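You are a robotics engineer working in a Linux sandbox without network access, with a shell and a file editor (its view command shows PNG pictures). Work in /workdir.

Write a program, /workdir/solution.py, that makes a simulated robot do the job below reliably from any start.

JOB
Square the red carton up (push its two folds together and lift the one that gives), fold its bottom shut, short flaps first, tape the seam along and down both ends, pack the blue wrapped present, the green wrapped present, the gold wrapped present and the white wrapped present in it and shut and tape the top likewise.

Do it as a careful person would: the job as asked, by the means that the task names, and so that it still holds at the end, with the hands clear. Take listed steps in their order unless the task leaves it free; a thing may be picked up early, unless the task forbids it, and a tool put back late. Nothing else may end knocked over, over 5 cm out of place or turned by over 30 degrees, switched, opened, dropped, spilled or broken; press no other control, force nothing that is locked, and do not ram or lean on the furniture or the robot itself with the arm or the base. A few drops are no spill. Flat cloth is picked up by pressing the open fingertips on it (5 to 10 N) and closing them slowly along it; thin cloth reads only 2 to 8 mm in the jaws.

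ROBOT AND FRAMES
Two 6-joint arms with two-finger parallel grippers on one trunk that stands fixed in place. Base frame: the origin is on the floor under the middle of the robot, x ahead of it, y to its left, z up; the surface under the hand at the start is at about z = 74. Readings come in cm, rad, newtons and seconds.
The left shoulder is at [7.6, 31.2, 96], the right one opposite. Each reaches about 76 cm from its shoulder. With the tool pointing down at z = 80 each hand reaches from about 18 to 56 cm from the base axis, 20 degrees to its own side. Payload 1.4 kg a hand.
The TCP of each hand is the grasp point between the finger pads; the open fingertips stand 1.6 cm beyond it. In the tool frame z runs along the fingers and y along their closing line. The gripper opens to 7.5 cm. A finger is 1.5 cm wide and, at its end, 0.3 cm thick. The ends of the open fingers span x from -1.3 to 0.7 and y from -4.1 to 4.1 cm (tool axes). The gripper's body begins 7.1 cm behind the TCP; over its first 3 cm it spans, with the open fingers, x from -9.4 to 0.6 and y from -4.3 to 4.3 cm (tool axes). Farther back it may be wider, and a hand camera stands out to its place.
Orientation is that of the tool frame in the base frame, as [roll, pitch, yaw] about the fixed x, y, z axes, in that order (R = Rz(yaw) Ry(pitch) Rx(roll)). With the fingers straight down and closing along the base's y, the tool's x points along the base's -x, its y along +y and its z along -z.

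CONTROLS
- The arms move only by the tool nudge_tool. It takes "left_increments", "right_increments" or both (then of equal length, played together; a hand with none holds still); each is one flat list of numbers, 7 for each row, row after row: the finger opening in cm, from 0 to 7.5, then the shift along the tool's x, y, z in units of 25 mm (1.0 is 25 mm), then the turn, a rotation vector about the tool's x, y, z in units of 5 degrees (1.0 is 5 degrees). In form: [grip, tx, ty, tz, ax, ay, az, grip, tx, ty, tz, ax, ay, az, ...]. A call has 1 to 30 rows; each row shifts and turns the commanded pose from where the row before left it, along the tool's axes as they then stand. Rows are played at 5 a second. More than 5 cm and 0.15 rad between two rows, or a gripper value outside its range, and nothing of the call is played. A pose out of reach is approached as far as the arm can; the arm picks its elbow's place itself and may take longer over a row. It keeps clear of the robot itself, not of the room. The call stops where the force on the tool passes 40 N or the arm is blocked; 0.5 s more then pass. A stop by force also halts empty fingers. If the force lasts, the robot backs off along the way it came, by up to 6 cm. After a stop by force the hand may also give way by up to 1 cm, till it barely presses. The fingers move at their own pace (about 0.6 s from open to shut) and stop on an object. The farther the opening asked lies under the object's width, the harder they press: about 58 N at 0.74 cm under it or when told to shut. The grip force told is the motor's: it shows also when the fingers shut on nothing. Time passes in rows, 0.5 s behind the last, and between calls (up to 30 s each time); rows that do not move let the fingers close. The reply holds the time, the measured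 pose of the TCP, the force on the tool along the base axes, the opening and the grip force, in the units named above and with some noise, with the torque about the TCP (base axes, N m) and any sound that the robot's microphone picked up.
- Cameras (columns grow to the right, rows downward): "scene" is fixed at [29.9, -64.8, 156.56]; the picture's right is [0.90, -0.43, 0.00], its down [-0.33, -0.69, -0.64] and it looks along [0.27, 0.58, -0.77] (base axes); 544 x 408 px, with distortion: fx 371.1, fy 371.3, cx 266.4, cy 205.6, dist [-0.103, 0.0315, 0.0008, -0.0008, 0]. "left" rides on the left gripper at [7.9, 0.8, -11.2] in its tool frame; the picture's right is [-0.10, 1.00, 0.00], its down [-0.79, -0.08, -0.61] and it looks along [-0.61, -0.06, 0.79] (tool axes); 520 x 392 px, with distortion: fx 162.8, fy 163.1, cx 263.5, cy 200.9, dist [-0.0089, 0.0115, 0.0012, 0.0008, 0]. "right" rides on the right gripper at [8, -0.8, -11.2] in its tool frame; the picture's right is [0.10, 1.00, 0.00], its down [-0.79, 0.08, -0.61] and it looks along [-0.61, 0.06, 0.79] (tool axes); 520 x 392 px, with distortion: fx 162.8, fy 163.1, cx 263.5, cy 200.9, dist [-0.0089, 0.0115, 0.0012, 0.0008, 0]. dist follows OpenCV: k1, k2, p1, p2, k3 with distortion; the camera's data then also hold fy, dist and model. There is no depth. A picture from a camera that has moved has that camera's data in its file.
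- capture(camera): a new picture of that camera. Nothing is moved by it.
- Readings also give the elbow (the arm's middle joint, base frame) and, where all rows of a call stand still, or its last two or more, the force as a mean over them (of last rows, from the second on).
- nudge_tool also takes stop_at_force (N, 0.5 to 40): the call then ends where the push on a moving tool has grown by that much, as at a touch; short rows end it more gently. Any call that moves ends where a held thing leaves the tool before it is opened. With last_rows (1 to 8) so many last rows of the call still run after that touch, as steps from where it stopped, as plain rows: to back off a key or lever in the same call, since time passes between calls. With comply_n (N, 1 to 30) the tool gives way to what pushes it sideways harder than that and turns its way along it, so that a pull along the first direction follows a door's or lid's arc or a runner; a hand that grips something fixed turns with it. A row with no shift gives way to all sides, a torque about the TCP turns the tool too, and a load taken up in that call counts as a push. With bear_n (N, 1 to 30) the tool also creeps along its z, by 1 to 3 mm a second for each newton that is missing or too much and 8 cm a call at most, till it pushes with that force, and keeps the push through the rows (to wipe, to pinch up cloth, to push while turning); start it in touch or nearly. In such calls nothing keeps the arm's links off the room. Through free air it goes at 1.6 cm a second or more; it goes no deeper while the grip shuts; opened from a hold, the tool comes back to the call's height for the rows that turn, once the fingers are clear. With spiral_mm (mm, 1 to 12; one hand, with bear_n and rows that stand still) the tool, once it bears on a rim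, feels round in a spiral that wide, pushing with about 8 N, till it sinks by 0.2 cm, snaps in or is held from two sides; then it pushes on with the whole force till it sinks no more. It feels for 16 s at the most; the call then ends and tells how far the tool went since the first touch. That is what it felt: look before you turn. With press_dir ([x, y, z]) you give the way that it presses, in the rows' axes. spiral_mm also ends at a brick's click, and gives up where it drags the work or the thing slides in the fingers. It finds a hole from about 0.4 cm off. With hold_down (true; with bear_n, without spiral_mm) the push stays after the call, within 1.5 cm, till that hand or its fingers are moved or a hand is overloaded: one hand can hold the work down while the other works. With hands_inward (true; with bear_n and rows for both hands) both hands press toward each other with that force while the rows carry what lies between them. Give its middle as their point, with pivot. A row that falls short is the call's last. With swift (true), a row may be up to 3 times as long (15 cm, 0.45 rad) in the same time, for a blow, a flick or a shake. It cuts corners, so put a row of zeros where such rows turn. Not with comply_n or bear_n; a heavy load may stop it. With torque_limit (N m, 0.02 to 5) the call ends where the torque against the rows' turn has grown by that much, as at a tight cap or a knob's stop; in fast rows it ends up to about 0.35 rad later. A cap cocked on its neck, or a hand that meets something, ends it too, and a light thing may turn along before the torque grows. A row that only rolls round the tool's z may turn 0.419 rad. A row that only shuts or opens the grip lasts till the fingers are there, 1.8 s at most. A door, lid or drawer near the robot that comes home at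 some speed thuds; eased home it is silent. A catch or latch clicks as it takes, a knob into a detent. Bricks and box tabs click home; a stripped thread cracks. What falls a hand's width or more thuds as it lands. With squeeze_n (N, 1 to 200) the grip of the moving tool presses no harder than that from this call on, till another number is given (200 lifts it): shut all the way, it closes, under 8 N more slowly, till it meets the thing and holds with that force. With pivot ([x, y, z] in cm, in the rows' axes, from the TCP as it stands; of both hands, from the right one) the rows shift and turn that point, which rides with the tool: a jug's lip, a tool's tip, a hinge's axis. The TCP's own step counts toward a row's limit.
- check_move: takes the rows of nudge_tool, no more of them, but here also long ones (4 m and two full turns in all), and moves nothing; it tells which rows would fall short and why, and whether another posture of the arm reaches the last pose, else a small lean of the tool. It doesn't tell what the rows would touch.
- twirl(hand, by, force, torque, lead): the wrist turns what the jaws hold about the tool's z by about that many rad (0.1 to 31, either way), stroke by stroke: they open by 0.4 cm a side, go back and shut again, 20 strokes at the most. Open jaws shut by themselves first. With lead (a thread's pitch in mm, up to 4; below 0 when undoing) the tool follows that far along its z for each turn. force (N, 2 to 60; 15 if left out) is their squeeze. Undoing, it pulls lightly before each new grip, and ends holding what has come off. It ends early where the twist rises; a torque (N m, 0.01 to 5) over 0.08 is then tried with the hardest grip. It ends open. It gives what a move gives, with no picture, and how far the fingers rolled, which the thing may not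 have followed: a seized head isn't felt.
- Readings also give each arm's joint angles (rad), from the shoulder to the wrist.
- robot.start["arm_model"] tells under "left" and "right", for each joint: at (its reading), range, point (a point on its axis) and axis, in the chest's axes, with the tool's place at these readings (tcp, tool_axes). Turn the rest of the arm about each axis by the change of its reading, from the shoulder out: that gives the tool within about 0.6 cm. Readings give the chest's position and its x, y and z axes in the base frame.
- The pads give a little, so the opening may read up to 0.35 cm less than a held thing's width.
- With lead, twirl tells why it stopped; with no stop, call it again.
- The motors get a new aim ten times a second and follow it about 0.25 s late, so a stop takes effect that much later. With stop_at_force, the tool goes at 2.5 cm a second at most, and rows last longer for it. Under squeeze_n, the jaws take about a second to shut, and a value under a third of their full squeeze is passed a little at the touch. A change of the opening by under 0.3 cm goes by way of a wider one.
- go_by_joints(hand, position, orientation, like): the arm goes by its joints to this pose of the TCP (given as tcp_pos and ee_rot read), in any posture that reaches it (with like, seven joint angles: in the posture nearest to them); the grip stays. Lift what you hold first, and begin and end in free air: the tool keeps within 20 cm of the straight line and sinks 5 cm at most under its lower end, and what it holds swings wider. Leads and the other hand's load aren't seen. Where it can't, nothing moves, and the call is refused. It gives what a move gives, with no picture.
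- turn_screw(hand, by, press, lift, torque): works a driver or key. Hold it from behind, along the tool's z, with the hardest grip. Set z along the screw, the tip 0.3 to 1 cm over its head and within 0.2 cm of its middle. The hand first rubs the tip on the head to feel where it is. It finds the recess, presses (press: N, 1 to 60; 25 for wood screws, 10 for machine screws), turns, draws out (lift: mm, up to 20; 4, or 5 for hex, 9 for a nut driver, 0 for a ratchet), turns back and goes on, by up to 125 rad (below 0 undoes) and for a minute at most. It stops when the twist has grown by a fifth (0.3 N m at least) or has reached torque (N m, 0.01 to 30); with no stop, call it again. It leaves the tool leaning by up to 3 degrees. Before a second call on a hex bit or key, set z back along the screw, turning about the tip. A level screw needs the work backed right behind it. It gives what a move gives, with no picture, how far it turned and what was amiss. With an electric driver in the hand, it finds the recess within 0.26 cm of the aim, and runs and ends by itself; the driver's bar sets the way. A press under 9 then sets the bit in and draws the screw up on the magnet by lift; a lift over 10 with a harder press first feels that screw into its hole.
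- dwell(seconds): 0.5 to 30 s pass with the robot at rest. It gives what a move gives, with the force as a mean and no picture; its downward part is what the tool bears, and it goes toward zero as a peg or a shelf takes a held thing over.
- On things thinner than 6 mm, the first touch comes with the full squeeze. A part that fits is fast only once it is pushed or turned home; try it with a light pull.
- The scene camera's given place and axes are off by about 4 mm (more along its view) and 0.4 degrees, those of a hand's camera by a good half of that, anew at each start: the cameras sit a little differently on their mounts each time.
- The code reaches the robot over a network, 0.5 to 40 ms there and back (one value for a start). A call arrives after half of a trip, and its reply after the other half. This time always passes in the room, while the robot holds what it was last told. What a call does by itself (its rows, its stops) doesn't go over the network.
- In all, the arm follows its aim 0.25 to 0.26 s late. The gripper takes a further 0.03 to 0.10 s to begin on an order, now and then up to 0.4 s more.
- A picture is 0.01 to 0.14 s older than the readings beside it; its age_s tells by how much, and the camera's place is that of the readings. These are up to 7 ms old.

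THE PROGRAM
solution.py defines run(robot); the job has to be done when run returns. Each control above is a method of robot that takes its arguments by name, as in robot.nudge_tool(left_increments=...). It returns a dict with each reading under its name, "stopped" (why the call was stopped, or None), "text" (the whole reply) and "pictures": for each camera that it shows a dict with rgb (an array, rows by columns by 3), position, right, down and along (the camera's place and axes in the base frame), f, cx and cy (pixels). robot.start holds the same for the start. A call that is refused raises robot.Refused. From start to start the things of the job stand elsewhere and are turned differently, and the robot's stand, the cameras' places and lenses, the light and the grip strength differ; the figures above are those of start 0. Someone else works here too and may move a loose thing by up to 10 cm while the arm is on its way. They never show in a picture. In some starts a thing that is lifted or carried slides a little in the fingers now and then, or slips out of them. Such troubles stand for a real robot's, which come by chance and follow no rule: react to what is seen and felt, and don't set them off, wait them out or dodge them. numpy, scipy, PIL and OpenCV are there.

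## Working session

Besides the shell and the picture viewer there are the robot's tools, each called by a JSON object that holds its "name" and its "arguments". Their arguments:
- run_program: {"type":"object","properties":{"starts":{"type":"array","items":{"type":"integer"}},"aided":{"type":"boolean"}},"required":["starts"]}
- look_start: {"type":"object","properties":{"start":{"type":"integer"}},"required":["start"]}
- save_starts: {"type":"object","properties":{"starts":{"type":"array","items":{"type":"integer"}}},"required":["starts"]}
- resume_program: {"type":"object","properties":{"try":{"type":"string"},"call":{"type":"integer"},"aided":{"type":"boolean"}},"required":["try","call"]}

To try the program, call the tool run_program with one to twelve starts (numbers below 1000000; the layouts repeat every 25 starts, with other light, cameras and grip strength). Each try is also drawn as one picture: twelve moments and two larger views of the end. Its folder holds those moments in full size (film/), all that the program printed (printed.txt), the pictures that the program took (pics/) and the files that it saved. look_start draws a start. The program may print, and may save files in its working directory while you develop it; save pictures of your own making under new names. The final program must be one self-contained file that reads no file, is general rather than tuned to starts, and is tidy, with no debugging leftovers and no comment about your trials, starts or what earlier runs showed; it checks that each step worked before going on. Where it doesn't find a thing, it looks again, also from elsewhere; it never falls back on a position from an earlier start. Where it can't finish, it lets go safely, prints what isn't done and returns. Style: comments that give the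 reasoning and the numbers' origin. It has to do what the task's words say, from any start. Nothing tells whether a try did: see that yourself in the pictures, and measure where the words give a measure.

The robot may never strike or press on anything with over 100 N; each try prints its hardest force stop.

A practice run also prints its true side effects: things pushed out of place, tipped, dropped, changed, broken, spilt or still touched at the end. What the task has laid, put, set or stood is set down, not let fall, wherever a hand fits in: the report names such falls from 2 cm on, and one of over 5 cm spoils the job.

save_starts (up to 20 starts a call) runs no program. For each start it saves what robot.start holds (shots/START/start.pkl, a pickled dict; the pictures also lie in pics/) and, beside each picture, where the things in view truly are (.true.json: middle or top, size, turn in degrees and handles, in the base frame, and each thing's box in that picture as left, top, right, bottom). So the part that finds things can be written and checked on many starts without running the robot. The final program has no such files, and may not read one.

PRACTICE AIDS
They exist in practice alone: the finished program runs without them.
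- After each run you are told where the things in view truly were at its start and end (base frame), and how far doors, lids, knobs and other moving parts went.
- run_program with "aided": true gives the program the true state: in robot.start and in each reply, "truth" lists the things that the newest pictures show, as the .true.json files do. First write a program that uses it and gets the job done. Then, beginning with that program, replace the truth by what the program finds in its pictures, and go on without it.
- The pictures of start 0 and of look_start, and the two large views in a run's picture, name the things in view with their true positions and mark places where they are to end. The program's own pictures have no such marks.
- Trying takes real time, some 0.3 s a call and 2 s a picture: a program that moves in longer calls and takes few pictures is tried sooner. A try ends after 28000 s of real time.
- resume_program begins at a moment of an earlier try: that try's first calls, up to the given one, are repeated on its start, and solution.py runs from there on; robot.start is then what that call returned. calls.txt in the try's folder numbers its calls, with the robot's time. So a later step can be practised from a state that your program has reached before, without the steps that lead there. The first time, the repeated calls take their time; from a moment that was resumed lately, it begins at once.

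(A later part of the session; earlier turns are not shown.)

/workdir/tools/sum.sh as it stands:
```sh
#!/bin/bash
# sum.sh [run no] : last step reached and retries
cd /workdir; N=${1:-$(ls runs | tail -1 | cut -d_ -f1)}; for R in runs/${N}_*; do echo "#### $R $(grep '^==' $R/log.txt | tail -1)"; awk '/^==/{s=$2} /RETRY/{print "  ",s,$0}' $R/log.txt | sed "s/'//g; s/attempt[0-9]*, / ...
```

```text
truly, parts that move: red carton left bottom flap turns from 90 (shut) to 0 (open) degrees: 0 at the start, 0 to 125.6 on the way, 89.7 at the end; red carton front bottom flap turns from 90 (shut) to 0 (open) degrees: 0 at the start, -0.7 to 90.3 on the way, 90 at the end; red carton left wall turns from 90 (shut) to 0 (open) degrees: 2 at the start, 2 to 135 on the way, 90.8 at the end; red carton back bottom flap turns from 90 (shut) to 0 (open) degrees: 0 at the start, -0.3 to 90.3 on the way, 89.8 at the end; red carton left top flap turns from 90 (shut) to 0 (open) degrees: 0 at the start, -2 to 126.7 on the way, 90 at the end; red carton back wall turns from 90 (shut) to 0 (open) degrees: 178 at the start, 45 to 178 on the way, 89.2 at the end; red carton front top flap turns from 90 (shut) to 0 (open) degrees: 0 at the start, -0.9 to 90.3 on the way, 90.2 at the end; red carton back top flap turns from 90 (shut) to 0 (open) degrees: 0 at the start, -1.2 to 90.3 on the way, 90.3 at the end

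start 116: the program ran to its end; ended at 1045 s after 595 calls; force stops 0; side effects: none; picture: runs/063_start116/film.png
truly, at the start (base frame, cm): red carton middle [42.6, -20.2, 74.2], turned -78.0 degrees; wrapped present middle [54.4, 5.1, 75.9], turned -161.0 degrees; red carton inside top [38.2, -21.1, 82.3], turned -78.0 degrees; wrapped present middle [37.9, 6.1, 76.0], turned -178.0 degrees; wrapped present middle [51.2, 18.7, 75.7], turned 105.0 degrees; wrapped present middle [62.4, 15.8, 76.0], turned -123.0 degrees; red carton left bottom flap middle [33.4, -19.1, 74.8], turned to 0.0 degrees (shut 90.0, open 0.0); red carton front bottom flap middle [33.7, -22.1, 74.2], turned to 0.0 degrees (shut 90.0, open 0.0); red carton left wall middle [42.0, -17.3, 74.8], turned to 2.0 degrees (shut 90.0, open 0.0); red carton left top flap middle [50.5, -15.4, 74.8], turned to 0.0 degrees (shut 90.0, open 0.0); red carton front top flap middle [51.5, -18.3, 74.2], turned to 0.0 degrees (shut 90.0, open 0.0); red carton back bottom flap middle [37.0, -37.8, 75.1], turned to 0.0 degrees (shut 90.0, open 0.0); red carton back wall middle [45.9, -35.8, 75.1], turned to 178.0 degrees (shut 90.0, open 0.0); red carton back top flap middle [54.9, -33.9, 75.1], turned to 0.0 degrees (shut 90.0, open 0.0); kettle switch middle [68.8, 51.3, 85.8], turned to 0.0 degrees (shut 0.0, open 14.0)
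truly, at the end (base frame, cm): red carton middle [38.7, -19.4, 79.2], turned 146.0 degrees; red carton right top flap middle [37.5, -8.8, 83.9], turned to 90.0 degrees (shut 90.0, open 0.0); red carton front top flap middle [41.0, -16.0, 84.3], turned to 90.2 degrees (shut 90.0, open 0.0); red carton right wall middle [34.2, -6.4, 79.2], turned to 90.9 degrees (shut 90.0, open 0.0); red carton back top flap middle [45.8, -9.4, 84.3], turned to 90.3 degrees (shut 90.0, open 0.0); red carton left top flap middle [49.4, -16.6, 83.9], turned to 90.0 degrees (shut 90.0, open 0.0); red carton back wall middle [48.1, -6.0, 79.2], turned to 89.1 degrees (shut 90.0, open 0.0); red carton left wall middle [52.7, -18.9, 79.2], turned to 90.9 degrees (shut 90.0, open 0.0); blue tape gun middle [57.8, -53.1, 76.9], turned 27.0 degrees
truly, parts that move: red carton left bottom flap turns from 90 (shut) to 0 (open) degrees: 0 at the start, 0 to 121.5 on the way, 89.7 at the end; red carton front bottom flap turns from 90 (shut) to 0 (open) degrees: 0 at the start, -0.4 to 90.3 on the way, 90 at the end; red carton left wall turns from 90 (shut) to 0 (open) degrees: 2 at the start, 2 to 135 on the way, 90.9 at the end; red carton left top flap turns from 90 (shut) to 0 (open) degrees: 0 at the start, 0 to 122.8 on the way, 90 at the end; red carton front top flap turns from 90 (shut) to 0 (open) degrees: 0 at the start, -1.6 to 90.3 on the way, 90.2 at the end; red carton back bottom flap turns from 90 (shut) to 0 (open) degrees: 0 at the start, 0 to 90.3 on the way, 90 at the end; red carton back wall turns from 90 (shut) to 0 (open) degrees: 178 at the start, 45 to 178 on the way, 89.1 at the end; red carton back top flap turns from 90 (shut) to 0 (open) degrees: 0 at the start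, -0.5 to 90.3 on the way, 90.3 at the end

start 117: the program ran to its end; ended at 194 s after 161 calls; force stops 0; side effects: none; picture: runs/063_start117/film.png
truly, at the start (base frame, cm): wrapped present middle [50.5, 9.4, 75.9], turned 167.0 degrees; red carton inside top [45.6, -16.3, 82.3], turned -87.0 degrees; wrapped present middle [38.5, 12.7, 76.0], turned 81.0 degrees; wrapped present middle [67.4, -5.3, 75.7], turned 79.0 degrees; wrapped present middle [66.3, 7.3, 76.0], turned -107.0 degrees; red carton left bottom flap middle [41.2, -13.5, 74.8], turned to 0.0 degrees (shut 90.0, open 0.0); red carton front bottom flap middle [41.0, -16.5, 74.2], turned to 0.0 degrees (shut 90.0, open 0.0); red carton back bottom flap middle [41.8, -32.5, 75.1], turned to 0.0 degrees (shut 90.0, open 0.0); red carton left wall middle [49.9, -13.0, 74.8], turned to 2.0 degrees (shut 90.0, open 0.0); red carton back wall middle [51.0, -32.0, 75.1], turned to 178.0 degrees (shut 90.0, open 0.0); red carton left top flap middle [58.6, -12.5, 74.8], turned to 0.0 degrees (shut 90.0, open 0.0); red carton front top flap middle [59.2, -15.5, 74.2], turned to 0.0 degrees (shut 90.0, open 0.0); red carton back top flap middle [60.1, -31.5, 75.1], turned to 0.0 degrees (shut 90.0, open 0.0)
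truly, at the end (base frame, cm): red carton middle [50.1, -16.0, 74.2], turned -87.0 degrees; wrapped present middle [47.2, 8.2, 75.9], turned 160.0 degrees; red carton inside top [45.6, -16.3, 82.3], turned -87.0 degrees; wrapped present middle [38.5, 12.7, 76.0], turned 81.0 degrees; wrapped present middle [67.4, -5.3, 75.7], turned 79.0 degrees; wrapped present middle [56.0, 10.5, 76.0], turned -22.0 degrees; red carton left wall middle [49.9, -13.0, 74.8], turned to 2.0 degrees (shut 90.0, open 0.0); red carton left top flap middle [58.6, -12.5, 74.8], turned to 0.0 degrees (shut 90.0, open 0.0); red carton left bottom flap middle [41.2, -13.5, 74.8], turned to 0.0 degrees (shut 90.0, open 0.0); red carton back bottom flap middle [41.8, -32.5, 75.1], turned to 0.0 degrees (shut 90.0, open 0.0); red carton front top flap middle [59.2, -15.5, 74.2], turned to 0.0 degrees (shut 90.0, open 0.0); red carton front bottom flap middle [41.0, -16.5, 74.2], turned to 0.0 degrees (shut 90.0, open 0.0); red carton back wall middle [51.0, -32.0, 75.1], turned to 178.0 degrees (shut 90.0, open 0.0); kettle switch middle [73.8, 51.3, 85.8], turned to 0.0 degrees (shut 0.0, open 14.0)
truly, parts that move: red carton left bottom flap turns from 90 (shut) to 0 (open) degrees: 0 at the start, 0 to 0 on the way, 0 at the end; red carton front bottom flap turns from 90 (shut) to 0 (open) degrees: 0 at the start, 0 to 0 on the way, 0 at the end; red carton back bottom flap turns from 90 (shut) to 0 (open) degrees: 0 at the start, 0 to 0 on the way, 0 at the end; red carton left wall turns from 90 (shut) to 0 (open) degrees: 2 at the start, 2 to 2 on the way, 2 at the end; red carton back wall turns from 90 (shut) to 0 (open) degrees: 178 at the start, 178 to 178 on the way, 178 at the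 end; red carton left top flap turns from 90 (shut) to 0 (open) degrees: 0 at the start, 0 to 0 on the way, 0 at the end; red carton front top flap turns from 90 (shut) to 0 (open) degrees: 0 at the start, 0 to 0 on the way, 0 at the end; red carton back top flap turns from 90 (shut) to 0 (open) degrees: 0 at the start, 0 to 0 on the way, 0 at the end

start 118: the program ran to its end; ended at 841 s after 500 calls; force stops 0; side effects: none; picture: runs/063_start118/film.png
truly, at the start (base frame, cm): wrapped present middle [46.5, 0.2, 75.9], turned 167.0 degrees; red carton inside top [47.6, -16.6, 82.3], turned -89.0 degrees; wrapped present middle [41.8, 10.9, 76.0], turned 105.0 degrees; wrapped present middle [59.2, 1.1, 75.7], turned 3.0 degrees; wrapped present middle [59.9, 11.8, 76.0], turned -140.0 degrees; red carton left bottom flap middle [43.2, -13.7, 74.8], turned to 0.0 degrees (shut 90.0, open 0.0); red carton front bottom flap middle [42.9, -16.7, 74.2], turned to 0.0 degrees (shut 90.0, open 0.0); red carton back bottom flap middle [43.2, -32.7, 75.1], turned to 0.0 degrees (shut 90.0, open 0.0); red carton left wall middle [52.0, -13.5, 74.8], turned to 2.0 degrees (shut 90.0, open 0.0); red carton right bottom flap middle [43.7, -35.7, 74.5], turned to -0.0 degrees (shut 90.0, open 0.0); red carton back wall middle [52.4, -32.5, 75.1], turned to 178.0 degrees (shut 90.0, open 0.0); red carton left top flap middle [60.7, -13.4, 74.8], turned to 0.0 degrees (shut 90.0, open 0.0); red carton right wall middle [52.4, -35.6, 74.5], turned to 2.0 degrees (shut 90.0, open 0.0); red carton front top flap middle [61.2, -16.4, 74.2], turned to 0.0 degrees (shut 90.0, open 0.0); red carton back top flap middle [61.5, -32.3, 75.1], turned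 to 0.0 degrees (shut 90.0, open 0.0)
truly, at the end (base frame, cm): red carton middle [41.2, -9.3, 79.3], turned 24.0 degrees; wrapped present middle [42.8, -4.7, 75.9], turned -149.0 degrees; wrapped present middle [41.2, 11.0, 76.0], turned 100.0 degrees; wrapped present middle [50.8, 13.8, 75.7], turned 61.0 degrees; wrapped present middle [59.9, 11.8, 76.0], turned -140.0 degrees; red carton left top flap middle [34.3, -21.2, 88.0], turned to 0.6 degrees (shut 90.0, open 0.0); red carton back top flap middle [47.8, -24.2, 88.4], turned to 0.0 degrees (shut 90.0, open 0.0); red carton left wall middle [34.2, -21.3, 79.3], turned to 89.9 degrees (shut 90.0, open 0.0); red carton back wall middle [47.8, -24.2, 79.2], turned to 90.1 degrees (shut 90.0, open 0.0); red carton front top flap middle [41.2, -9.3, 88.4], turned to 1.3 degrees (shut 90.0, open 0.0); blue tape gun middle [51.8, -50.9, 76.9], turned 40.0 degrees; red carton back bottom flap middle [46.1, -20.5, 74.2], turned to 89.9 degrees (shut 90.0, open 0.0); red carton right top flap middle [54.7, -12.2, 88.0], turned to 0.0 degrees (shut 90.0, open 0.0)
truly, parts that move: red carton left bottom flap turns from 90 (shut) to 0 (open) degrees: 0 at the start, 0 to 124.1 on the way, 89.8 at the end; red carton front bottom flap turns from 90 (shut) to 0 (open) degrees: 0 at the start, -0.1 to 90.3 on the way, 90.1 at the end; red carton back bottom flap turns from 90 (shut) to 0 (open) degrees: 0 at the start, -0.1 to 90.3 on the way, 89.9 at the end; red carton left wall turns from 90 (shut) to 0 (open) degrees: 2 at the start, 2 to 135 on the way, 89.9 at the end; red carton right bottom flap turns from 90 (shut) to 0 (open) degrees: -0 at the start, -0 to 134.6 on the way, 89.8 at the end; red carton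 back wall turns from 90 (shut) to 0 (open) degrees: 178 at the start, 45 to 178 on the way, 90.1 at the end; red carton left top flap turns from 90 (shut) to 0 (open) degrees: 0 at the start, 0 to 0.6 on the way, 0.6 at the end; red carton right wall turns from 90 (shut) to 0 (open) degrees: 2 at the start, 2 to 135 on the way, 89.9 at the end

start 119: the program ran to its end; ended at 1035 s after 593 calls; force stops 0; side effects: none; picture: runs/063_start119/film.png
truly, at the start (base frame, cm): red carton middle [48.6, -23.6, 74.2], turned -98.0 degrees; wrapped present middle [31.7, -6.1, 75.9], turned -2.0 degrees; red carton inside top [44.2, -23.0, 82.3], turned -98.0 degrees; wrapped present middle [34.2, 6.6, 76.0], turned 147.0 degrees; wrapped present middle [53.5, -5.9, 75.7], turned 152.0 degrees; wrapped present middle [58.6, 4.5, 76.0], turned 3.0 degrees; red carton front bottom flap middle [39.5, -22.4, 74.2], turned to 0.0 degrees (shut 90.0, open 0.0); red carton left bottom flap middle [40.3, -19.5, 74.8], turned to 0.0 degrees (shut 90.0, open 0.0); red carton back bottom flap middle [37.4, -38.2, 75.1], turned to 0.0 degrees (shut 90.0, open 0.0); red carton left wall middle [49.0, -20.6, 74.8], turned to 2.0 degrees (shut 90.0, open 0.0); red carton back wall middle [46.5, -39.5, 75.1], turned to 178.0 degrees (shut 90.0, open 0.0); kettle switch middle [58.8, 41.3, 85.8], turned to 0.0 degrees (shut 0.0, open 14.0); red carton left top flap middle [57.6, -21.8, 74.8], turned to 0.0 degrees (shut 90.0, open 0.0); red carton front top flap middle [57.6, -24.8, 74.2], turned to 0.0 degrees (shut 90.0, open 0.0); red carton back top flap middle [55.5, -40.7, 75.1], turned to 0.0 degrees (shut 90.0, open 0.0); mug middle [55.5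, 65.0, 86.7], turned -150.0 degrees
truly, at the end (base frame, cm): red carton middle [39.1, -22.3, 79.2], turned 147.0 degrees; red carton front top flap middle [41.3, -18.9, 84.3], turned to 90.2 degrees (shut 90.0, open 0.0); red carton left top flap middle [49.5, -19.3, 83.9], turned to 89.9 degrees (shut 90.0, open 0.0); red carton right top flap middle [37.6, -11.6, 83.9], turned to 89.9 degrees (shut 90.0, open 0.0); red carton right wall middle [34.2, -9.3, 79.2], turned to 90.3 degrees (shut 90.0, open 0.0); red carton back top flap middle [45.9, -12.0, 84.3], turned to 90.2 degrees (shut 90.0, open 0.0); blue tape gun middle [43.1, -59.6, 76.9], turned 20.0 degrees; red carton back wall middle [48.1, -8.6, 79.2], turned to 89.7 degrees (shut 90.0, open 0.0); kettle switch middle [58.8, 41.3, 85.8], turned to 0.0 degrees (shut 0.0, open 14.0)
truly, parts that move: red carton front bottom flap turns from 90 (shut) to 0 (open) degrees: 0 at the start, -0.3 to 90.3 on the way, 90 at the end; red carton left bottom flap turns from 90 (shut) to 0 (open) degrees: 0 at the start, 0 to 121.1 on the way, 89.7 at the end; red carton back bottom flap turns from 90 (shut) to 0 (open) degrees: 0 at the start, 0 to 90.3 on the way, 90 at the end; red carton left wall turns from 90 (shut) to 0 (open) degrees: 2 at the start, 2 to 135 on the way, 90.3 at the end; red carton back wall turns from 90 (shut) to 0 (open) degrees: 178 at the start, 45 to 178 on the way, 89.7 at the end; kettle switch turns from 0 (shut) to 14 (open) degrees: 0 at the start, 0 to 0 on the way, 0 at the end; red carton left top flap turns from 90 (shut) to 0 (open) degrees: 0 at the start, 0 to 119.5 on the way, 89.9 at the end; red carton front top flap turns from 90 (shut) to 0 (open) degrees: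 0 at the start, -1.5 to 90.3 on the way, 90.2 at the end

start 120: the program ran to its end; ended at 592 s after 275 calls; force stops 0; side effects: gift carton front bottom is still touched; picture: runs/063_start120/film.png
truly, at the start (base frame, cm): red carton middle [50.0, -25.4, 74.2], turned -82.0 degrees; wrapped present middle [36.3, -3.8, 75.9], turned -25.0 degrees; red carton inside top [45.6, -26.0, 82.3], turned -82.0 degrees; wrapped present middle [37.4, 7.4, 76.0], turned 32.0 degrees; wrapped present middle [48.6, 0.0, 75.7], turned 151.0 degrees; wrapped present middle [60.1, -0.9, 76.0], turned -8.0 degrees; red carton left bottom flap middle [40.9, -23.6, 74.8], turned to 0.0 degrees (shut 90.0, open 0.0); red carton front bottom flap middle [41.0, -26.6, 74.2], turned to 0.0 degrees (shut 90.0, open 0.0); red carton left wall middle [49.6, -22.4, 74.8], turned to 2.0 degrees (shut 90.0, open 0.0); red carton back bottom flap middle [43.1, -42.4, 75.1], turned to 0.0 degrees (shut 90.0, open 0.0); kettle switch middle [63.8, 41.3, 85.8], turned to 0.0 degrees (shut 0.0, open 14.0); red carton right bottom flap middle [43.9, -45.4, 74.5], turned to -0.0 degrees (shut 90.0, open 0.0); red carton left top flap middle [58.3, -21.2, 74.8], turned to 0.0 degrees (shut 90.0, open 0.0); red carton back wall middle [52.2, -41.2, 75.1], turned to 178.0 degrees (shut 90.0, open 0.0); red carton front top flap middle [59.1, -24.1, 74.2], turned to 0.0 degrees (shut 90.0, open 0.0); mug middle [60.5, 65.0, 86.7], turned -150.0 degrees
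truly, at the end (base frame, cm): red carton middle [49.1, -5.0, 87.1], turned 150.0 degrees; wrapped present middle [28.6, -2.0, 75.9], turned 46.0 degrees; wrapped present middle [37.4, 7.4, 76.0], turned 32.0 degrees; red carton back bottom flap middle [40.8, -18.3, 96.2], turned to 9.0 degrees (shut 90.0, open 0.0); red carton front bottom flap middle [47.5, -7.9, 94.5], turned to 56.0 degrees (shut 90.0, open 0.0); red carton left bottom flap middle [51.0, -15.4, 91.9], turned to 88.7 degrees (shut 90.0, open 0.0); red carton back wall middle [40.5, -18.9, 87.1], turned to 91.8 degrees (shut 90.0, open 0.0); red carton right wall middle [35.1, -6.3, 87.1], turned to 88.2 degrees (shut 90.0, open 0.0); red carton left wall middle [54.5, -17.6, 87.1], turned to 88.2 degrees (shut 90.0, open 0.0); red carton back top flap middle [40.5, -18.9, 78.0], turned to -0.2 degrees (shut 90.0, open 0.0); red carton right top flap middle [35.1, -6.3, 78.4], turned to -0.0 degrees (shut 90.0, open 0.0); red carton left top flap middle [54.4, -17.6, 78.4], turned to 1.0 degrees (shut 90.0, open 0.0); carton leaflet middle [80.6, -23.0, 87.3], turned -91.0 degrees
truly, parts that move: red carton left bottom flap turns from 90 (shut) to 0 (open) degrees: 0 at the start, 0 to 121 on the way, 88.7 at the end; red carton front bottom flap turns from 90 (shut) to 0 (open) degrees: 0 at the start, 0 to 90.3 on the way, 56 at the end; red carton left wall turns from 90 (shut) to 0 (open) degrees: 2 at the start, 2 to 135 on the way, 88.2 at the end; red carton back bottom flap turns from 90 (shut) to 0 (open) degrees: 0 at the start, -0.2 to 23.2 on the way, 9 at the end; kettle switch turns from 0 (shut) to 14 (open) degrees: 0 at the start, 0 to 0 on the way, 0 at the end; red carton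 right bottom flap turns from 90 (shut) to 0 (open) degrees: -0 at the start, -0 to 135.3 on the way, 86 at the end; red carton left top flap turns from 90 (shut) to 0 (open) degrees: 0 at the start, 0 to 1.5 on the way, 1 at the end; red carton back wall turns from 90 (shut) to 0 (open) degrees: 178 at the start, 45 to 178 on the way, 91.8 at the end

start 121: the program ran to its end; ended at 1069 s after 599 calls; force stops 0; side effects: none; picture: runs/063_start121/film.png
truly, at the start (base frame, cm): red carton middle [41.6, -10.3, 74.2], turned -83.0 degrees; wrapped present middle [34.5, 11.7, 75.9], turned 43.0 degrees; red carton inside top [37.2, -10.9, 82.3], turned -83.0 degrees; wrapped present middle [40.6, 25.3, 76.0], turned 15.0 degrees; wrapped present middle [54.5, 6.0, 75.7], turned -2.0 degrees; wrapped present middle [54.7, 18.6, 76.0], turned 50.0 degrees; red carton left bottom flap middle [32.5, -8.4, 74.8], turned to 0.0 degrees (shut 90.0, open 0.0); red carton front bottom flap middle [32.5, -11.5, 74.2], turned to 0.0 degrees (shut 90.0, open 0.0); red carton left wall middle [41.2, -7.3, 74.8], turned to 2.0 degrees (shut 90.0, open 0.0); red carton back bottom flap middle [34.5, -27.3, 75.1], turned to 0.0 degrees (shut 90.0, open 0.0); red carton left top flap middle [49.9, -6.3, 74.8], turned to 0.0 degrees (shut 90.0, open 0.0); red carton front top flap middle [50.6, -9.2, 74.2], turned to 0.0 degrees (shut 90.0, open 0.0); red carton back wall middle [43.6, -26.2, 75.1], turned to 178.0 degrees (shut 90.0, open 0.0); red carton back top flap middle [52.6, -25.1, 75.1], turned to 0.0 degrees (shut 90.0, open 0.0)
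truly, at the end (base frame, cm): red carton middle [38.2, -19.3, 79.2], turned 147.0 degrees; red carton right top flap middle [36.8, -8.8, 83.9], turned to 90.0 degrees (shut 90.0, open 0.0); red carton front top flap middle [40.5, -15.9, 84.3], turned to 90.2 degrees (shut 90.0, open 0.0); red carton right wall middle [33.4, -6.5, 79.2], turned to 91.1 degrees (shut 90.0, open 0.0); red carton back top flap middle [45.2, -9.2, 84.3], turned to 90.2 degrees (shut 90.0, open 0.0); red carton left top flap middle [48.9, -16.3, 83.9], turned to 90.0 degrees (shut 90.0, open 0.0); red carton back wall middle [47.4, -5.8, 79.2], turned to 88.9 degrees (shut 90.0, open 0.0); red carton left wall middle [52.2, -18.6, 79.2], turned to 91.1 degrees (shut 90.0, open 0.0); blue tape gun middle [54.5, -54.6, 76.9], turned -1.0 degrees
truly, parts that move: red carton left bottom flap turns from 90 (shut) to 0 (open) degrees: 0 at the start, 0 to 125.7 on the way, 89.7 at the end; red carton front bottom flap turns from 90 (shut) to 0 (open) degrees: 0 at the start, 0 to 90.3 on the way, 90 at the end; red carton left wall turns from 90 (shut) to 0 (open) degrees: 2 at the start, 2 to 135 on the way, 91.1 at the end; red carton back bottom flap turns from 90 (shut) to 0 (open) degrees: 0 at the start, -0.5 to 90.3 on the way, 90 at the end; red carton left top flap turns from 90 (shut) to 0 (open) degrees: 0 at the start, -4.5 to 122.4 on the way, 90 at the end; red carton front top flap turns from 90 (shut) to 0 (open) degrees: 0 at the start, -1 to 90.3 on the way, 90.2 at the end; red carton back wall turns from 90 (shut) to 0 (open) degrees: 178 at the start, 45 to 178 on the way, 88.9 at the end; red carton back top flap turns from 90 (shut) to 0 (open) degrees: 0 at the start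, -0.2 to 90.3 on the way, 90.2 at the end

start 122: the program ran to its end; ended at 1097 s after 639 calls; force stops 0; side effects: none; picture: runs/063_start122/film.png
truly, at the start (base frame, cm): red carton middle [49.8, -12.5, 74.2], turned -90.0 degrees; wrapped present middle [35.1, 5.3, 75.9], turned 116.0 degrees; red carton inside top [45.3, -12.5, 82.3], turned -90.0 degrees; wrapped present middle [43.5, 18.0, 76.0], turned 130.0 degrees; wrapped present middle [52.7, 20.1, 75.7], turned 98.0 degrees; wrapped present middle [62.0, 18.2, 76.0], turned -156.0 degrees; red carton left bottom flap middle [41.1, -9.5, 74.8], turned to 0.0 degrees (shut 90.0, open 0.0); red carton front bottom flap middle [40.7, -12.5, 74.2], turned to 0.0 degrees (shut 90.0, open 0.0); red carton back bottom flap middle [40.7, -28.5, 75.1], turned to 0.0 degrees (shut 90.0, open 0.0); red carton left wall middle [49.8, -9.5, 74.8], turned to 2.0 degrees (shut 90.0, open 0.0); red carton back wall middle [49.8, -28.5, 75.1], turned to 178.0 degrees (shut 90.0, open 0.0); red carton left top flap middle [58.5, -9.5, 74.8], turned to 0.0 degrees (shut 90.0, open 0.0); red carton front top flap middle [58.9, -12.5, 74.2], turned to 0.0 degrees (shut 90.0, open 0.0); red carton back top flap middle [58.9, -28.5, 75.1], turned to 0.0 degrees (shut 90.0, open 0.0)
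truly, at the end (base frame, cm): red carton middle [39.8, -19.1, 79.2], turned 147.0 degrees; red carton right top flap middle [38.3, -8.5, 83.9], turned to 89.9 degrees (shut 90.0, open 0.0); red carton front top flap middle [42.0, -15.7, 84.3], turned to 90.2 degrees (shut 90.0, open 0.0); red carton right wall middle [34.9, -6.2, 79.2], turned to 90.6 degrees (shut 90.0, open 0.0); red carton back top flap middle [46.6, -8.9, 84.3], turned to 90.2 degrees (shut 90.0, open 0.0); red carton left top flap middle [50.3, -16.1, 83.9], turned to 89.9 degrees (shut 90.0, open 0.0); red carton back wall middle [48.8, -5.5, 79.2], turned to 89.4 degrees (shut 90.0, open 0.0); red carton left wall middle [53.7, -18.4, 79.2], turned to 90.6 degrees (shut 90.0, open 0.0); blue tape gun middle [51.7, -55.2, 76.9], turned 9.0 degrees
truly, parts that move: red carton left bottom flap turns from 90 (shut) to 0 (open) degrees: 0 at the start, 0 to 126.5 on the way, 89.7 at the end; red carton front bottom flap turns from 90 (shut) to 0 (open) degrees: 0 at the start, -0.2 to 90.3 on the way, 90 at the end; red carton back bottom flap turns from 90 (shut) to 0 (open) degrees: 0 at the start, 0 to 90.3 on the way, 90 at the end; red carton left wall turns from 90 (shut) to 0 (open) degrees: 2 at the start, 2 to 135 on the way, 90.6 at the end; red carton back wall turns from 90 (shut) to 0 (open) degrees: 178 at the start, 45 to 178 on the way, 89.4 at the end; red carton left top flap turns from 90 (shut) to 0 (open) degrees: 0 at the start, 0 to 121.4 on the way, 89.9 at the end; red carton front top flap turns from 90 (shut) to 0 (open) degrees: 0 at the start, -1.6 to 90.3 on the way, 90.2 at the end; red carton back top flap turns from 90 (shut) to 0 (open) degrees: 0 at the start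, -1.8 to 90.3 on the way, 90.2 at the end

start 123: the program ran to its end; ended at 1073 s after 591 calls; force stops 0; side effects: none; picture: runs/063_start123/film.png
truly, at the start (base frame, cm): red carton middle [43.3, -9.2, 74.2], turned -83.0 degrees; wrapped present middle [33.8, 10.3, 75.9], turned -31.0 degrees; red carton inside top [38.9, -9.8, 82.3], turned -83.0 degrees; wrapped present middle [36.4, 21.5, 76.0], turned -84.0 degrees; wrapped present middle [55.6, 10.6, 75.7], turned -178.0 degrees; wrapped present middle [47.5, 19.4, 76.0], turned 54.0 degrees; red carton back bottom flap middle [36.3, -26.3, 75.1], turned to 0.0 degrees (shut 90.0, open 0.0); red carton back wall middle [45.4, -25.1, 75.1], turned to 178.0 degrees (shut 90.0, open 0.0); red carton front bottom flap middle [34.3, -10.4, 74.2], turned to 0.0 degrees (shut 90.0, open 0.0); red carton left bottom flap middle [34.3, -7.4, 74.8], turned to 0.0 degrees (shut 90.0, open 0.0); red carton left wall middle [42.9, -6.3, 74.8], turned to 2.0 degrees (shut 90.0, open 0.0); red carton back top flap middle [54.4, -23.9, 75.1], turned to 0.0 degrees (shut 90.0, open 0.0); red carton front top flap middle [52.4, -8.1, 74.2], turned to 0.0 degrees (shut 90.0, open 0.0); red carton left top flap middle [51.6, -5.1, 74.8], turned to 0.0 degrees (shut 90.0, open 0.0); kettle switch middle [63.8, 56.3, 85.8], turned to 0.0 degrees (shut 0.0, open 14.0); carton leaflet middle [75.8, -12.1, 87.3], turned -96.0 degrees
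truly, at the end (base frame, cm): red carton middle [39.5, -19.7, 79.2], turned 147.0 degrees; red carton front top flap middle [41.7, -16.2, 84.3], turned to 89.9 degrees (shut 90.0, open 0.0); red carton right top flap middle [38.0, -9.1, 83.9], turned to 89.9 degrees (shut 90.0, open 0.0); red carton right wall middle [34.6, -6.8, 79.2], turned to 91.2 degrees (shut 90.0, open 0.0); red carton back top flap middle [46.4, -9.5, 84.3], turned to 90.2 degrees (shut 90.0, open 0.0); red carton left top flap middle [50.1, -16.6, 83.9], turned to 89.9 degrees (shut 90.0, open 0.0); red carton back wall middle [48.6, -6.1, 79.2], turned to 88.8 degrees (shut 90.0, open 0.0); blue tape gun middle [54.7, -48.8, 76.9], turned 6.0 degrees
truly, parts that move: red carton back bottom flap turns from 90 (shut) to 0 (open) degrees: 0 at the start, -1.2 to 90.3 on the way, 90 at the end; red carton back wall turns from 90 (shut) to 0 (open) degrees: 178 at the start, 45 to 178 on the way, 88.8 at the end; red carton front bottom flap turns from 90 (shut) to 0 (open) degrees: 0 at the start, -0.4 to 90.3 on the way, 90 at the end; red carton left bottom flap turns from 90 (shut) to 0 (open) degrees: 0 at the start, 0 to 118.6 on the way, 89.7 at the end; red carton left wall turns from 90 (shut) to 0 (open) degrees: 2 at the start, 2 to 135 on the way, 91.2 at the end; red carton back top flap turns from 90 (shut) to 0 (open) degrees: 0 at the start, -0.8 to 90.3 on the way, 90.2 at the end; red carton front top flap turns from 90 (shut) to 0 (open) degrees: 0 at the start, -1.7 to 90.3 on the way, 89.9 at the end; red carton left top flap turns from 90 (shut) to 0 (open) degrees: 0 at the start, -1.5 to 125.2 on the way, 89.9 at the end
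```

```bash
cd /workdir && tools/sum.sh
```

```text
#### runs/063_start112 == end 600 t1074
#### runs/063_start113 == blue 320 t590
   clear 24 RETRY the blue present has slipped from the hand [clear_table1993, move_present1980, set_down966, travel409, play309] T 47.6,-21.4,74.7/-84 r2 
   blue 330 RETRY the blue present has slipped from the hand [pack2051, travel409, play309] T 41.5,-12.0,79.2/18 r91
   blue 346 RETRY the blue present cannot be reached [pack2025, take_present1876] T 41.5,-12.0,79.2/18 r91
   blue 351 RETRY the left hand was stopped on its way [let_go2139, overlook922, travel411] T 41.5,-12.0,79.2/18 r91
   blue 418 RETRY the blue present cannot be reached [pack2023, move_present1975, take_present1876] T -/57 r91 
#### runs/063_start114 == end 639 t1105
#### runs/063_start115 == end 623 t1093
   green 311 RETRY the hand missed the green present [pack2023, move_present1975, take_present1886, grasp952] T 41.8,-13.7,79.4/17 r91
#### runs/063_start116 == end 595 t1045
#### runs/063_start117 == clear 20 t25
   clear 49 RETRY the white present cannot be reached [clear_table1993, move_present1975, take_present1876] T 50.5,-24.0,74.7/-87 r2 
   clear 86 RETRY the white present cannot be reached [clear_table1993, move_present1975, take_present1876] T 50.5,-24.0,74.7/-87 r2 
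   clear 123 RETRY the white present cannot be reached [clear_table1993, move_present1975, take_present1876] T 50.5,-24.0,74.7/-87 r2 
   clear 160 RETRY the white present cannot be reached [clear_table1993, move_present1975, take_present1876] T 50.5,-24.0,74.7/-87 r2 
#### runs/063_start118 == blue 344 t616
   clear 18 RETRY the hand missed the gold present [clear_table1993, move_present1975, take_present1886, grasp952] T 52.2,-24.5,74.7/-89 r2 
   clear 29 RETRY the gold present cannot be reached [clear_table1993, move_present1975, take_present1876] T 52.2,-24.5,74.7/-89 r2 
   blue 373 RETRY the blue present cannot be reached [pack2023, move_present1975, take_present1876] T 44.1,-15.8,79.2/21 r90
   blue 410 RETRY the blue present cannot be reached [pack2023, move_present1975, take_present1876] T 44.1,-15.8,79.2/21 r90
   blue 453 RETRY the blue present cannot be reached [pack2023, move_present1975, take_present1876] T 44.3,-16.2,79.2/22 r90
#### runs/063_start119 == end 593 t1035
#### runs/063_start120 == long 143 t274
   long 160 RETRY the long flaps sprang open [fold_long_flaps1563] T 43.6,-11.9,87.1/149 r88 bb9 fb53 lb88
   long 198 RETRY the long flaps sprang open [fold_long_flaps1563] T 44.7,-12.0,87.1/147 r88 bb9 fb55 lb89
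   long 236 RETRY the long flaps sprang open [fold_long_flaps1563] T 44.6,-11.8,87.1/146 r88 bb8 fb53 lb88
   long 274 RETRY the long flaps sprang open [fold_long_flaps1563] T 44.8,-11.9,87.1/150 r88 bb9 fb56 lb89
#### runs/063_start121 == end 599 t1069
   gold 358 RETRY the right hand cannot reach [58.  7. 81.] [pack2025, take_present1881, travel397] T 41.2,-13.0,79.2/-164 r91
#### runs/063_start122 == end 639 t1097
   gold 391 RETRY the hand missed the gold present [pack2023, move_present1975, take_present1886, grasp952] T 42.9,-12.1,79.2/-164 r91
#### runs/063_start123 == end 591 t1073
   gold 360 RETRY the gold present cannot be reached [pack2025, take_present1876] T 42.4,-12.4,79.2/-165 r92
```

```bash
cd /workdir && ls && wc -l src/*.py && ls runs | tail -20
```

```text
old
pics
runs
shots
solution.py
src
start0
tools
view
    98 src/a_geom.py
   334 src/b_arm.py
   338 src/c_see.py
   308 src/d_job.py
    85 src/dev.py
   304 src/e_square.py
     6 src/exp.py
   181 src/f_shut.py
   268 src/g_tape.py
   231 src/h_pack.py
   121 src/i_run.py
  2274 total
060_start106
060_start107
060_start108
060_start109
060_start110
060_start111
061_start109
062_start100
063_start112
063_start113
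063_start114
063_start115
063_start116
063_start117
063_start118
063_start119
063_start120
063_start121
063_start122
063_start123
```

```bash
cd /workdir && cat src/h_pack.py
```

```text
# ---------------------------------------------------------------- the presents
SQUEEZE = 20                              # N: holds a present, and does not crush it
MOVING_DIPS, PACKING_DIPS = range(40, 89, 4), range(48, 57, 4)
# A finger is 2.5 cm thick above the present. Leaning the hand takes that away from the wall, and leaves room for a second present.
LEAN = 15
ZONE = np.hypot(LONG, SHORT) + 3          # the carton is swivelled within this radius


def hand_front(dip):
    """How far the hand's shadow reaches ahead of the TCP. With the camera it is 21 cm long, the carton 22."""
    return np.maximum(9.4 * sin(dip) - 4.5 * cos(dip), 3.5)


def hold_ahead(name, dip):
    """How far ahead of its middle a present is held, so that it ends just within the hand's shadow."""
    return PRESENTS[name][0][0] / 2 + .6 - hand_front(dip)


def on_present(job, name, pose, turn, dip, above=0):
    """A hand across a present's width, 1 cm under its top. turn is 0 or 180, for the end from which it comes."""
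    heading = pose[2] + turn
    R = aim(heading, dip)
    return job.spot(pose, PRESENTS[name][0][2] - 1 + above) + az(heading) * col(hold_ahead(name, dip)) + R @ TIP, R


def holds(job, arm, name, pose, options):
    """Rates ways (turn, dip) of taking a present at a pose."""
    return job.rate(arm, [on_present(job, name, pose, *options, above) for above in (0, 3, 7)], 6.4, (name, 'arm'), .6)


def best_hold(job, arm, name, dips):
    options = grid((0, 180), dips)
    score = holds(job, arm, name, job.places[name], options.T) - abs(options[:, 1] - 56) / 100
    return score.max(), options[score.argmax()]


def take_present(job, arm, name, dips):
    """Lifts a present, and returns the hand's dip."""
    for _ in job.until_still(name):
        score, way = best_hold(job, arm, name, dips)
        log('   pick hold', name, arm.name, '%.2f' % score, way)
        if score < -.4:
            raise Trouble('the %s present cannot be reached' % name)
        job.travel(arm, *on_present(job, name, job.places[name], *way, 7), OPEN)
        job.spy(name, arm)
    pose, size = job.places[name], PRESENTS[name][0]
    way = best_hold(job, arm, name, way[1:])[1]
    job.travel(arm, *on_present(job, name, pose, *way, 6), OPEN)
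    x = on_present(job, name, pose, *way)[0]
    arm.move(x + 3.5 * Z, step=1)
    # The jaws have 1 cm to spare on each side, so the way down makes up for the arm's lag.
    arm.move(x - .7 * (arm.point() - arm.aimed()) * [1, 1, 0], step=1)
    job.grasp(arm, name, size[1], squeeze_n=SQUEEZE)
    balls = job.spot(pose, 2) + grid(np.linspace(-1, 1, 4) * (size[0] / 2 - 1.5), (-1, 1), [0]) @ rot(Z, pose[2]).T
    arm.carry(np.c_[(balls - x) @ arm.R + TIP, [2] * 8])
    if not arm.shift(5 * Z, step=1.5):
        raise Trouble('the %s present was not lifted' % name)
    return way[1]


def packing_pose(job):
    """The carton lies along the right arm for packing."""
    return np.r_[job.work[:2], job.right.bearing(job.spot(job.work)) - 8]


def off_zone(job, name, poses):
    """How far a present at each of these poses keeps from the place where the carton is worked on."""
    local = ((job.spot(job.work) - job.spot(poses.T))[:, None] @ rot(Z, poses[:, 2]))[:, 0, :2]
    return norm(np.maximum(abs(local) - np.array(PRESENTS[name][0][:2]) / 2, 0)) - ZONE


def free_place(job, arm, name, dip):
    """A place out of the carton's way where this hand can set a present down, at best one from where it can be packed."""
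    poses = grid(np.arange(job.front + 4, 62, 1.5), np.arange(-6, job.side - 2, 1.5), range(-90, 91, 15))
    half = np.array(PRESENTS[name][0][:2]) / 2
    inside = np.minimum(poses[:, 0] - job.front - half @ abs(az(poses[:, 2])).T[:2], job.side - poses[:, 1] - half @ abs(az(poses[:, 2])).T[1::-1])
    room = np.min([footprint_room(job, poses, half, (name,)) - 1.5, off_zone(job, name, poses), inside], 0)
    poses, room = poses[room > -1], room[room > -1]
    if not len(poses):
        raise Trouble('there is no room for the %s present' % name)
    score = np.minimum(holds(job, arm, name, poses.T, (0, dip)), .4 + room / 3)
    with_carton = np.clip(beside_carton(job, lambda: holds(job, job.right, name, poses.T, (0, 52))), -.3, .6)
    score = np.minimum(score, .6) + with_carton * (score > 0) - norm(poses[:, :2] - job.places[name][:2]) / 150
    log('   pick place', name, '%.2f' % score.max(), '%.2f' % with_carton[score.argmax()], poses[score.argmax()])
    return poses[score.argmax()]


def beside_carton(job, rating):
    """A rating with the carton where it will stand for packing."""
    now = job.things['carton']
    job.things['carton'] = [Carton([*packing_pose(job), 90] + [0] * 8, STANDING, job.table).bounds()]
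    score = rating()
    job.things['carton'] = now
    return score


def graspable(job, name):
    return max(best_hold(job, arm, name, MOVING_DIPS)[0] for arm in (job.left, job.right)) > .1


def pull_in(job, name):
    """Hooks a fingertip over the far edge of a present that lies across the arm's way, and draws that end closer."""
    size, way = PRESENTS[name][0], 7

    def hook(arm, end, heading, dip, above=0, pulled=0):
        pose = job.places[name]
        bearing, across = arm.bearing(job.spot(pose)), az(pose[2] + 90)
        edge = job.spot(pose, size[2] - 1 + above) + across * np.sign(across @ az(bearing)) * size[1] / 2
        beyond = .8 + 1 / np.tan(np.radians(dip)) - pulled
        return edge + az(pose[2]) * col(end * (size[0] / 2 - 1.7)) + az(bearing + heading) * col(beyond), aim(bearing + heading, dip)

    def merit(arm):
        drawn = np.c_[(job.spot(job.places[name]) - way / 2 * az(arm.bearing(job.spot(job.places[name])) + options[:, 1]))[:, :2],
                      np.full(len(options), job.places[name][2])]
        rating = job.rate(arm, [hook(arm, *options.T, *where) for where in ((4, 0), (0, 0), (0, way))], 0, (name, 'arm'), .6)
        # The end that is nearer already comes round soonest.
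        nearer = -options[:, 0] * (az(job.places[name][2]) @ az(arm.bearing(job.spot(job.places[name]))))
        return (np.minimum(rating, .5) + np.minimum(footprint_room(job, drawn, np.array(size[:2]) / 2, (name,)), 0) / 8
                + nearer / 2 + options[:, 2] / 100 - abs(options[:, 1]) / 200)

    options = grid((-1, 1), range(-30, 31, 10), range(34, 67, 4))
    for _ in job.until_still(name):
        arm = max(job.left, job.right, key=lambda arm: merit(arm).max())
        option = options[merit(arm).argmax()]
        log('   pick hook', arm.name, '%.2f' % merit(arm).max(), option)
        job.park(job.other(arm))
        job.travel(arm, *hook(arm, *option, 6, 2), 0)
        job.spy(name, arm)
    job.move({arm: [hook(arm, *option, 3), hook(arm, *option)]}, 1)
    arm.move(*hook(arm, *option, 0, way), force=-Z, step=.8)
    arm.shift(6 * Z, step=1.5)
    job.spy(name, arm)
    note(job, 'pulled', f1(job.places[name]), present_truth(job, name))


def move_present(job, name):
    for _ in range(4):
        if not graspable(job, name):
            pull_in(job, name)
    arm = max(job.left, job.right, key=lambda arm: best_hold(job, arm, name, MOVING_DIPS)[0] + .25 * arm.side)
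    job.park(job.other(arm))
    dip = take_present(job, arm, name, MOVING_DIPS)
    held = arm.held
    arm.carry()
    pose = free_place(job, arm, name, dip)
    arm.carry(held)
    job.set_down(arm, pose, *on_present(job, name, pose, 0, dip))


def clear_table(job):
    """Moves the presents that lie in the carton's way, or that would be out of reach behind it."""
    def astray(name):
        return off_zone(job, name, job.places[name][None])[0] < -1.2 or beside_carton(job, lambda: max(
            best_hold(job, job.left, name, MOVING_DIPS)[0], best_hold(job, job.right, name, PACKING_DIPS)[0])) < 0

    # Those that can be grasped go first, which may free the others.
    for last in (False, False, True):
        for name in sorted(PRESENTS, key=lambda name: -job.places[name][1]):
            if astray(name) and (last or graspable(job, name)):
                move_present(job, name)


def in_carton(job, side, dip, back, across, above):
    """The hand in the far half of the carton, towards its left (side 1) or right wall."""
    R = rot(az(job.carton.yaw), side * LEAN) @ aim(job.carton.yaw, dip)
    return job.carton.at(LONG - hand_front(dip) - back, side * across, above) + R @ TIP, R


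def seen_inside(job, name, side):
    """Looks at a present's place in the carton, where all else is red, and strikes it off the table if it is there."""
    job.travel(job.right, *in_carton(job, side, 56, 2, 2.5, FLAP + 6))
    size, view = PRESENTS[name][0], job.view(job.right)
    along, across = grid(np.arange(LONG - size[0], LONG - 1, .5), np.arange(2, 6.5, .5)).T
    pixels = view.project(job.carton.at(along, side * across, job.table + size[2] - job.carton.rim[2]))
    seen = view.read(view.open, pixels)
    log('   inside', name, (seen & (view.read(view.red, pixels) < .7)).sum(), seen.sum(), len(seen))
    if (seen & (view.read(view.red, pixels) < .7)).sum() <= .3 * seen.sum():
        return False
    del job.places[name], job.things[name]
    return True


def pack(job, name, side):
    """Sets a present down in the far half of the carton. The hand may brush the walls: the light carton then centres itself."""
    arm, size = job.right, PRESENTS[name][0]
    if name in job.begun and seen_inside(job, name, side):
        return
    for _ in range(2):
        if best_hold(job, arm, name, PACKING_DIPS)[0] < .15:
            move_present(job, name)
    job.park(job.left)
    dip = take_present(job, arm, name, PACKING_DIPS)
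    job.begun.add(name)
    floor = (size[2] - 1) * cos(LEAN) + size[1] / 2 * sin(LEAN) + 2 * BOARD + job.table - job.carton.rim[2]

    def over(back, across, above):
        return in_carton(job, side, dip, back, across, above)

    # First the present passes the far flap's edge, then the camera the near one's.
    way = [(1.2, 2.2, FLAP + 6.5), (1.2, 2.2, FLAP + 5), (1.2, 2.2, FLAP + 1.3), (-.3, 2.6, FLAP + .3),
           (-.3, 3.2, 4), (-.1, 3.9, 0), (-.1, 3.9, floor + 2), (-.1, 3.9, floor)]

    def lower():
        miss = O
        for k in range(1, len(way)):
            x, R = over(*way[k])
            arm.move(x - miss, R, step=1)
            note(job, 'down', f1((arm.point() - x) @ rot(Z, job.carton.yaw)), f1(arm.pushing()))
            if (arm.point() - x)[2] > 1.5:
                job.move({arm: [over(*point) for point in way[k - 1::-1]]}, 1.5)
                return False
            if k < 3:
                miss = miss + .6 * (arm.point() - x) * [1, 1, 0]
        return True

    for _ in range(3):
        for _ in job.until_still():
            job.travel(arm, *over(*way[0]))
            job.look(arm, shift=.7)
        if lower():
            break
    else:
        raise Trouble('the %s present does not go in' % name)
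    job.release(arm, size[1] + 1)
    job.note(name, job.places[name])
    job.move({arm: [over(.3, 3.2, floor + 3), over(.3, 2.5, 0), over(.3, 2.5, FLAP), over(.3, 2.5, FLAP + 6)]}, 1.5)
    note(job, 'packed', present_truth(job, name))
    if not seen_inside(job, name, side):
        raise Trouble('the %s present is not in the carton' % name)
```

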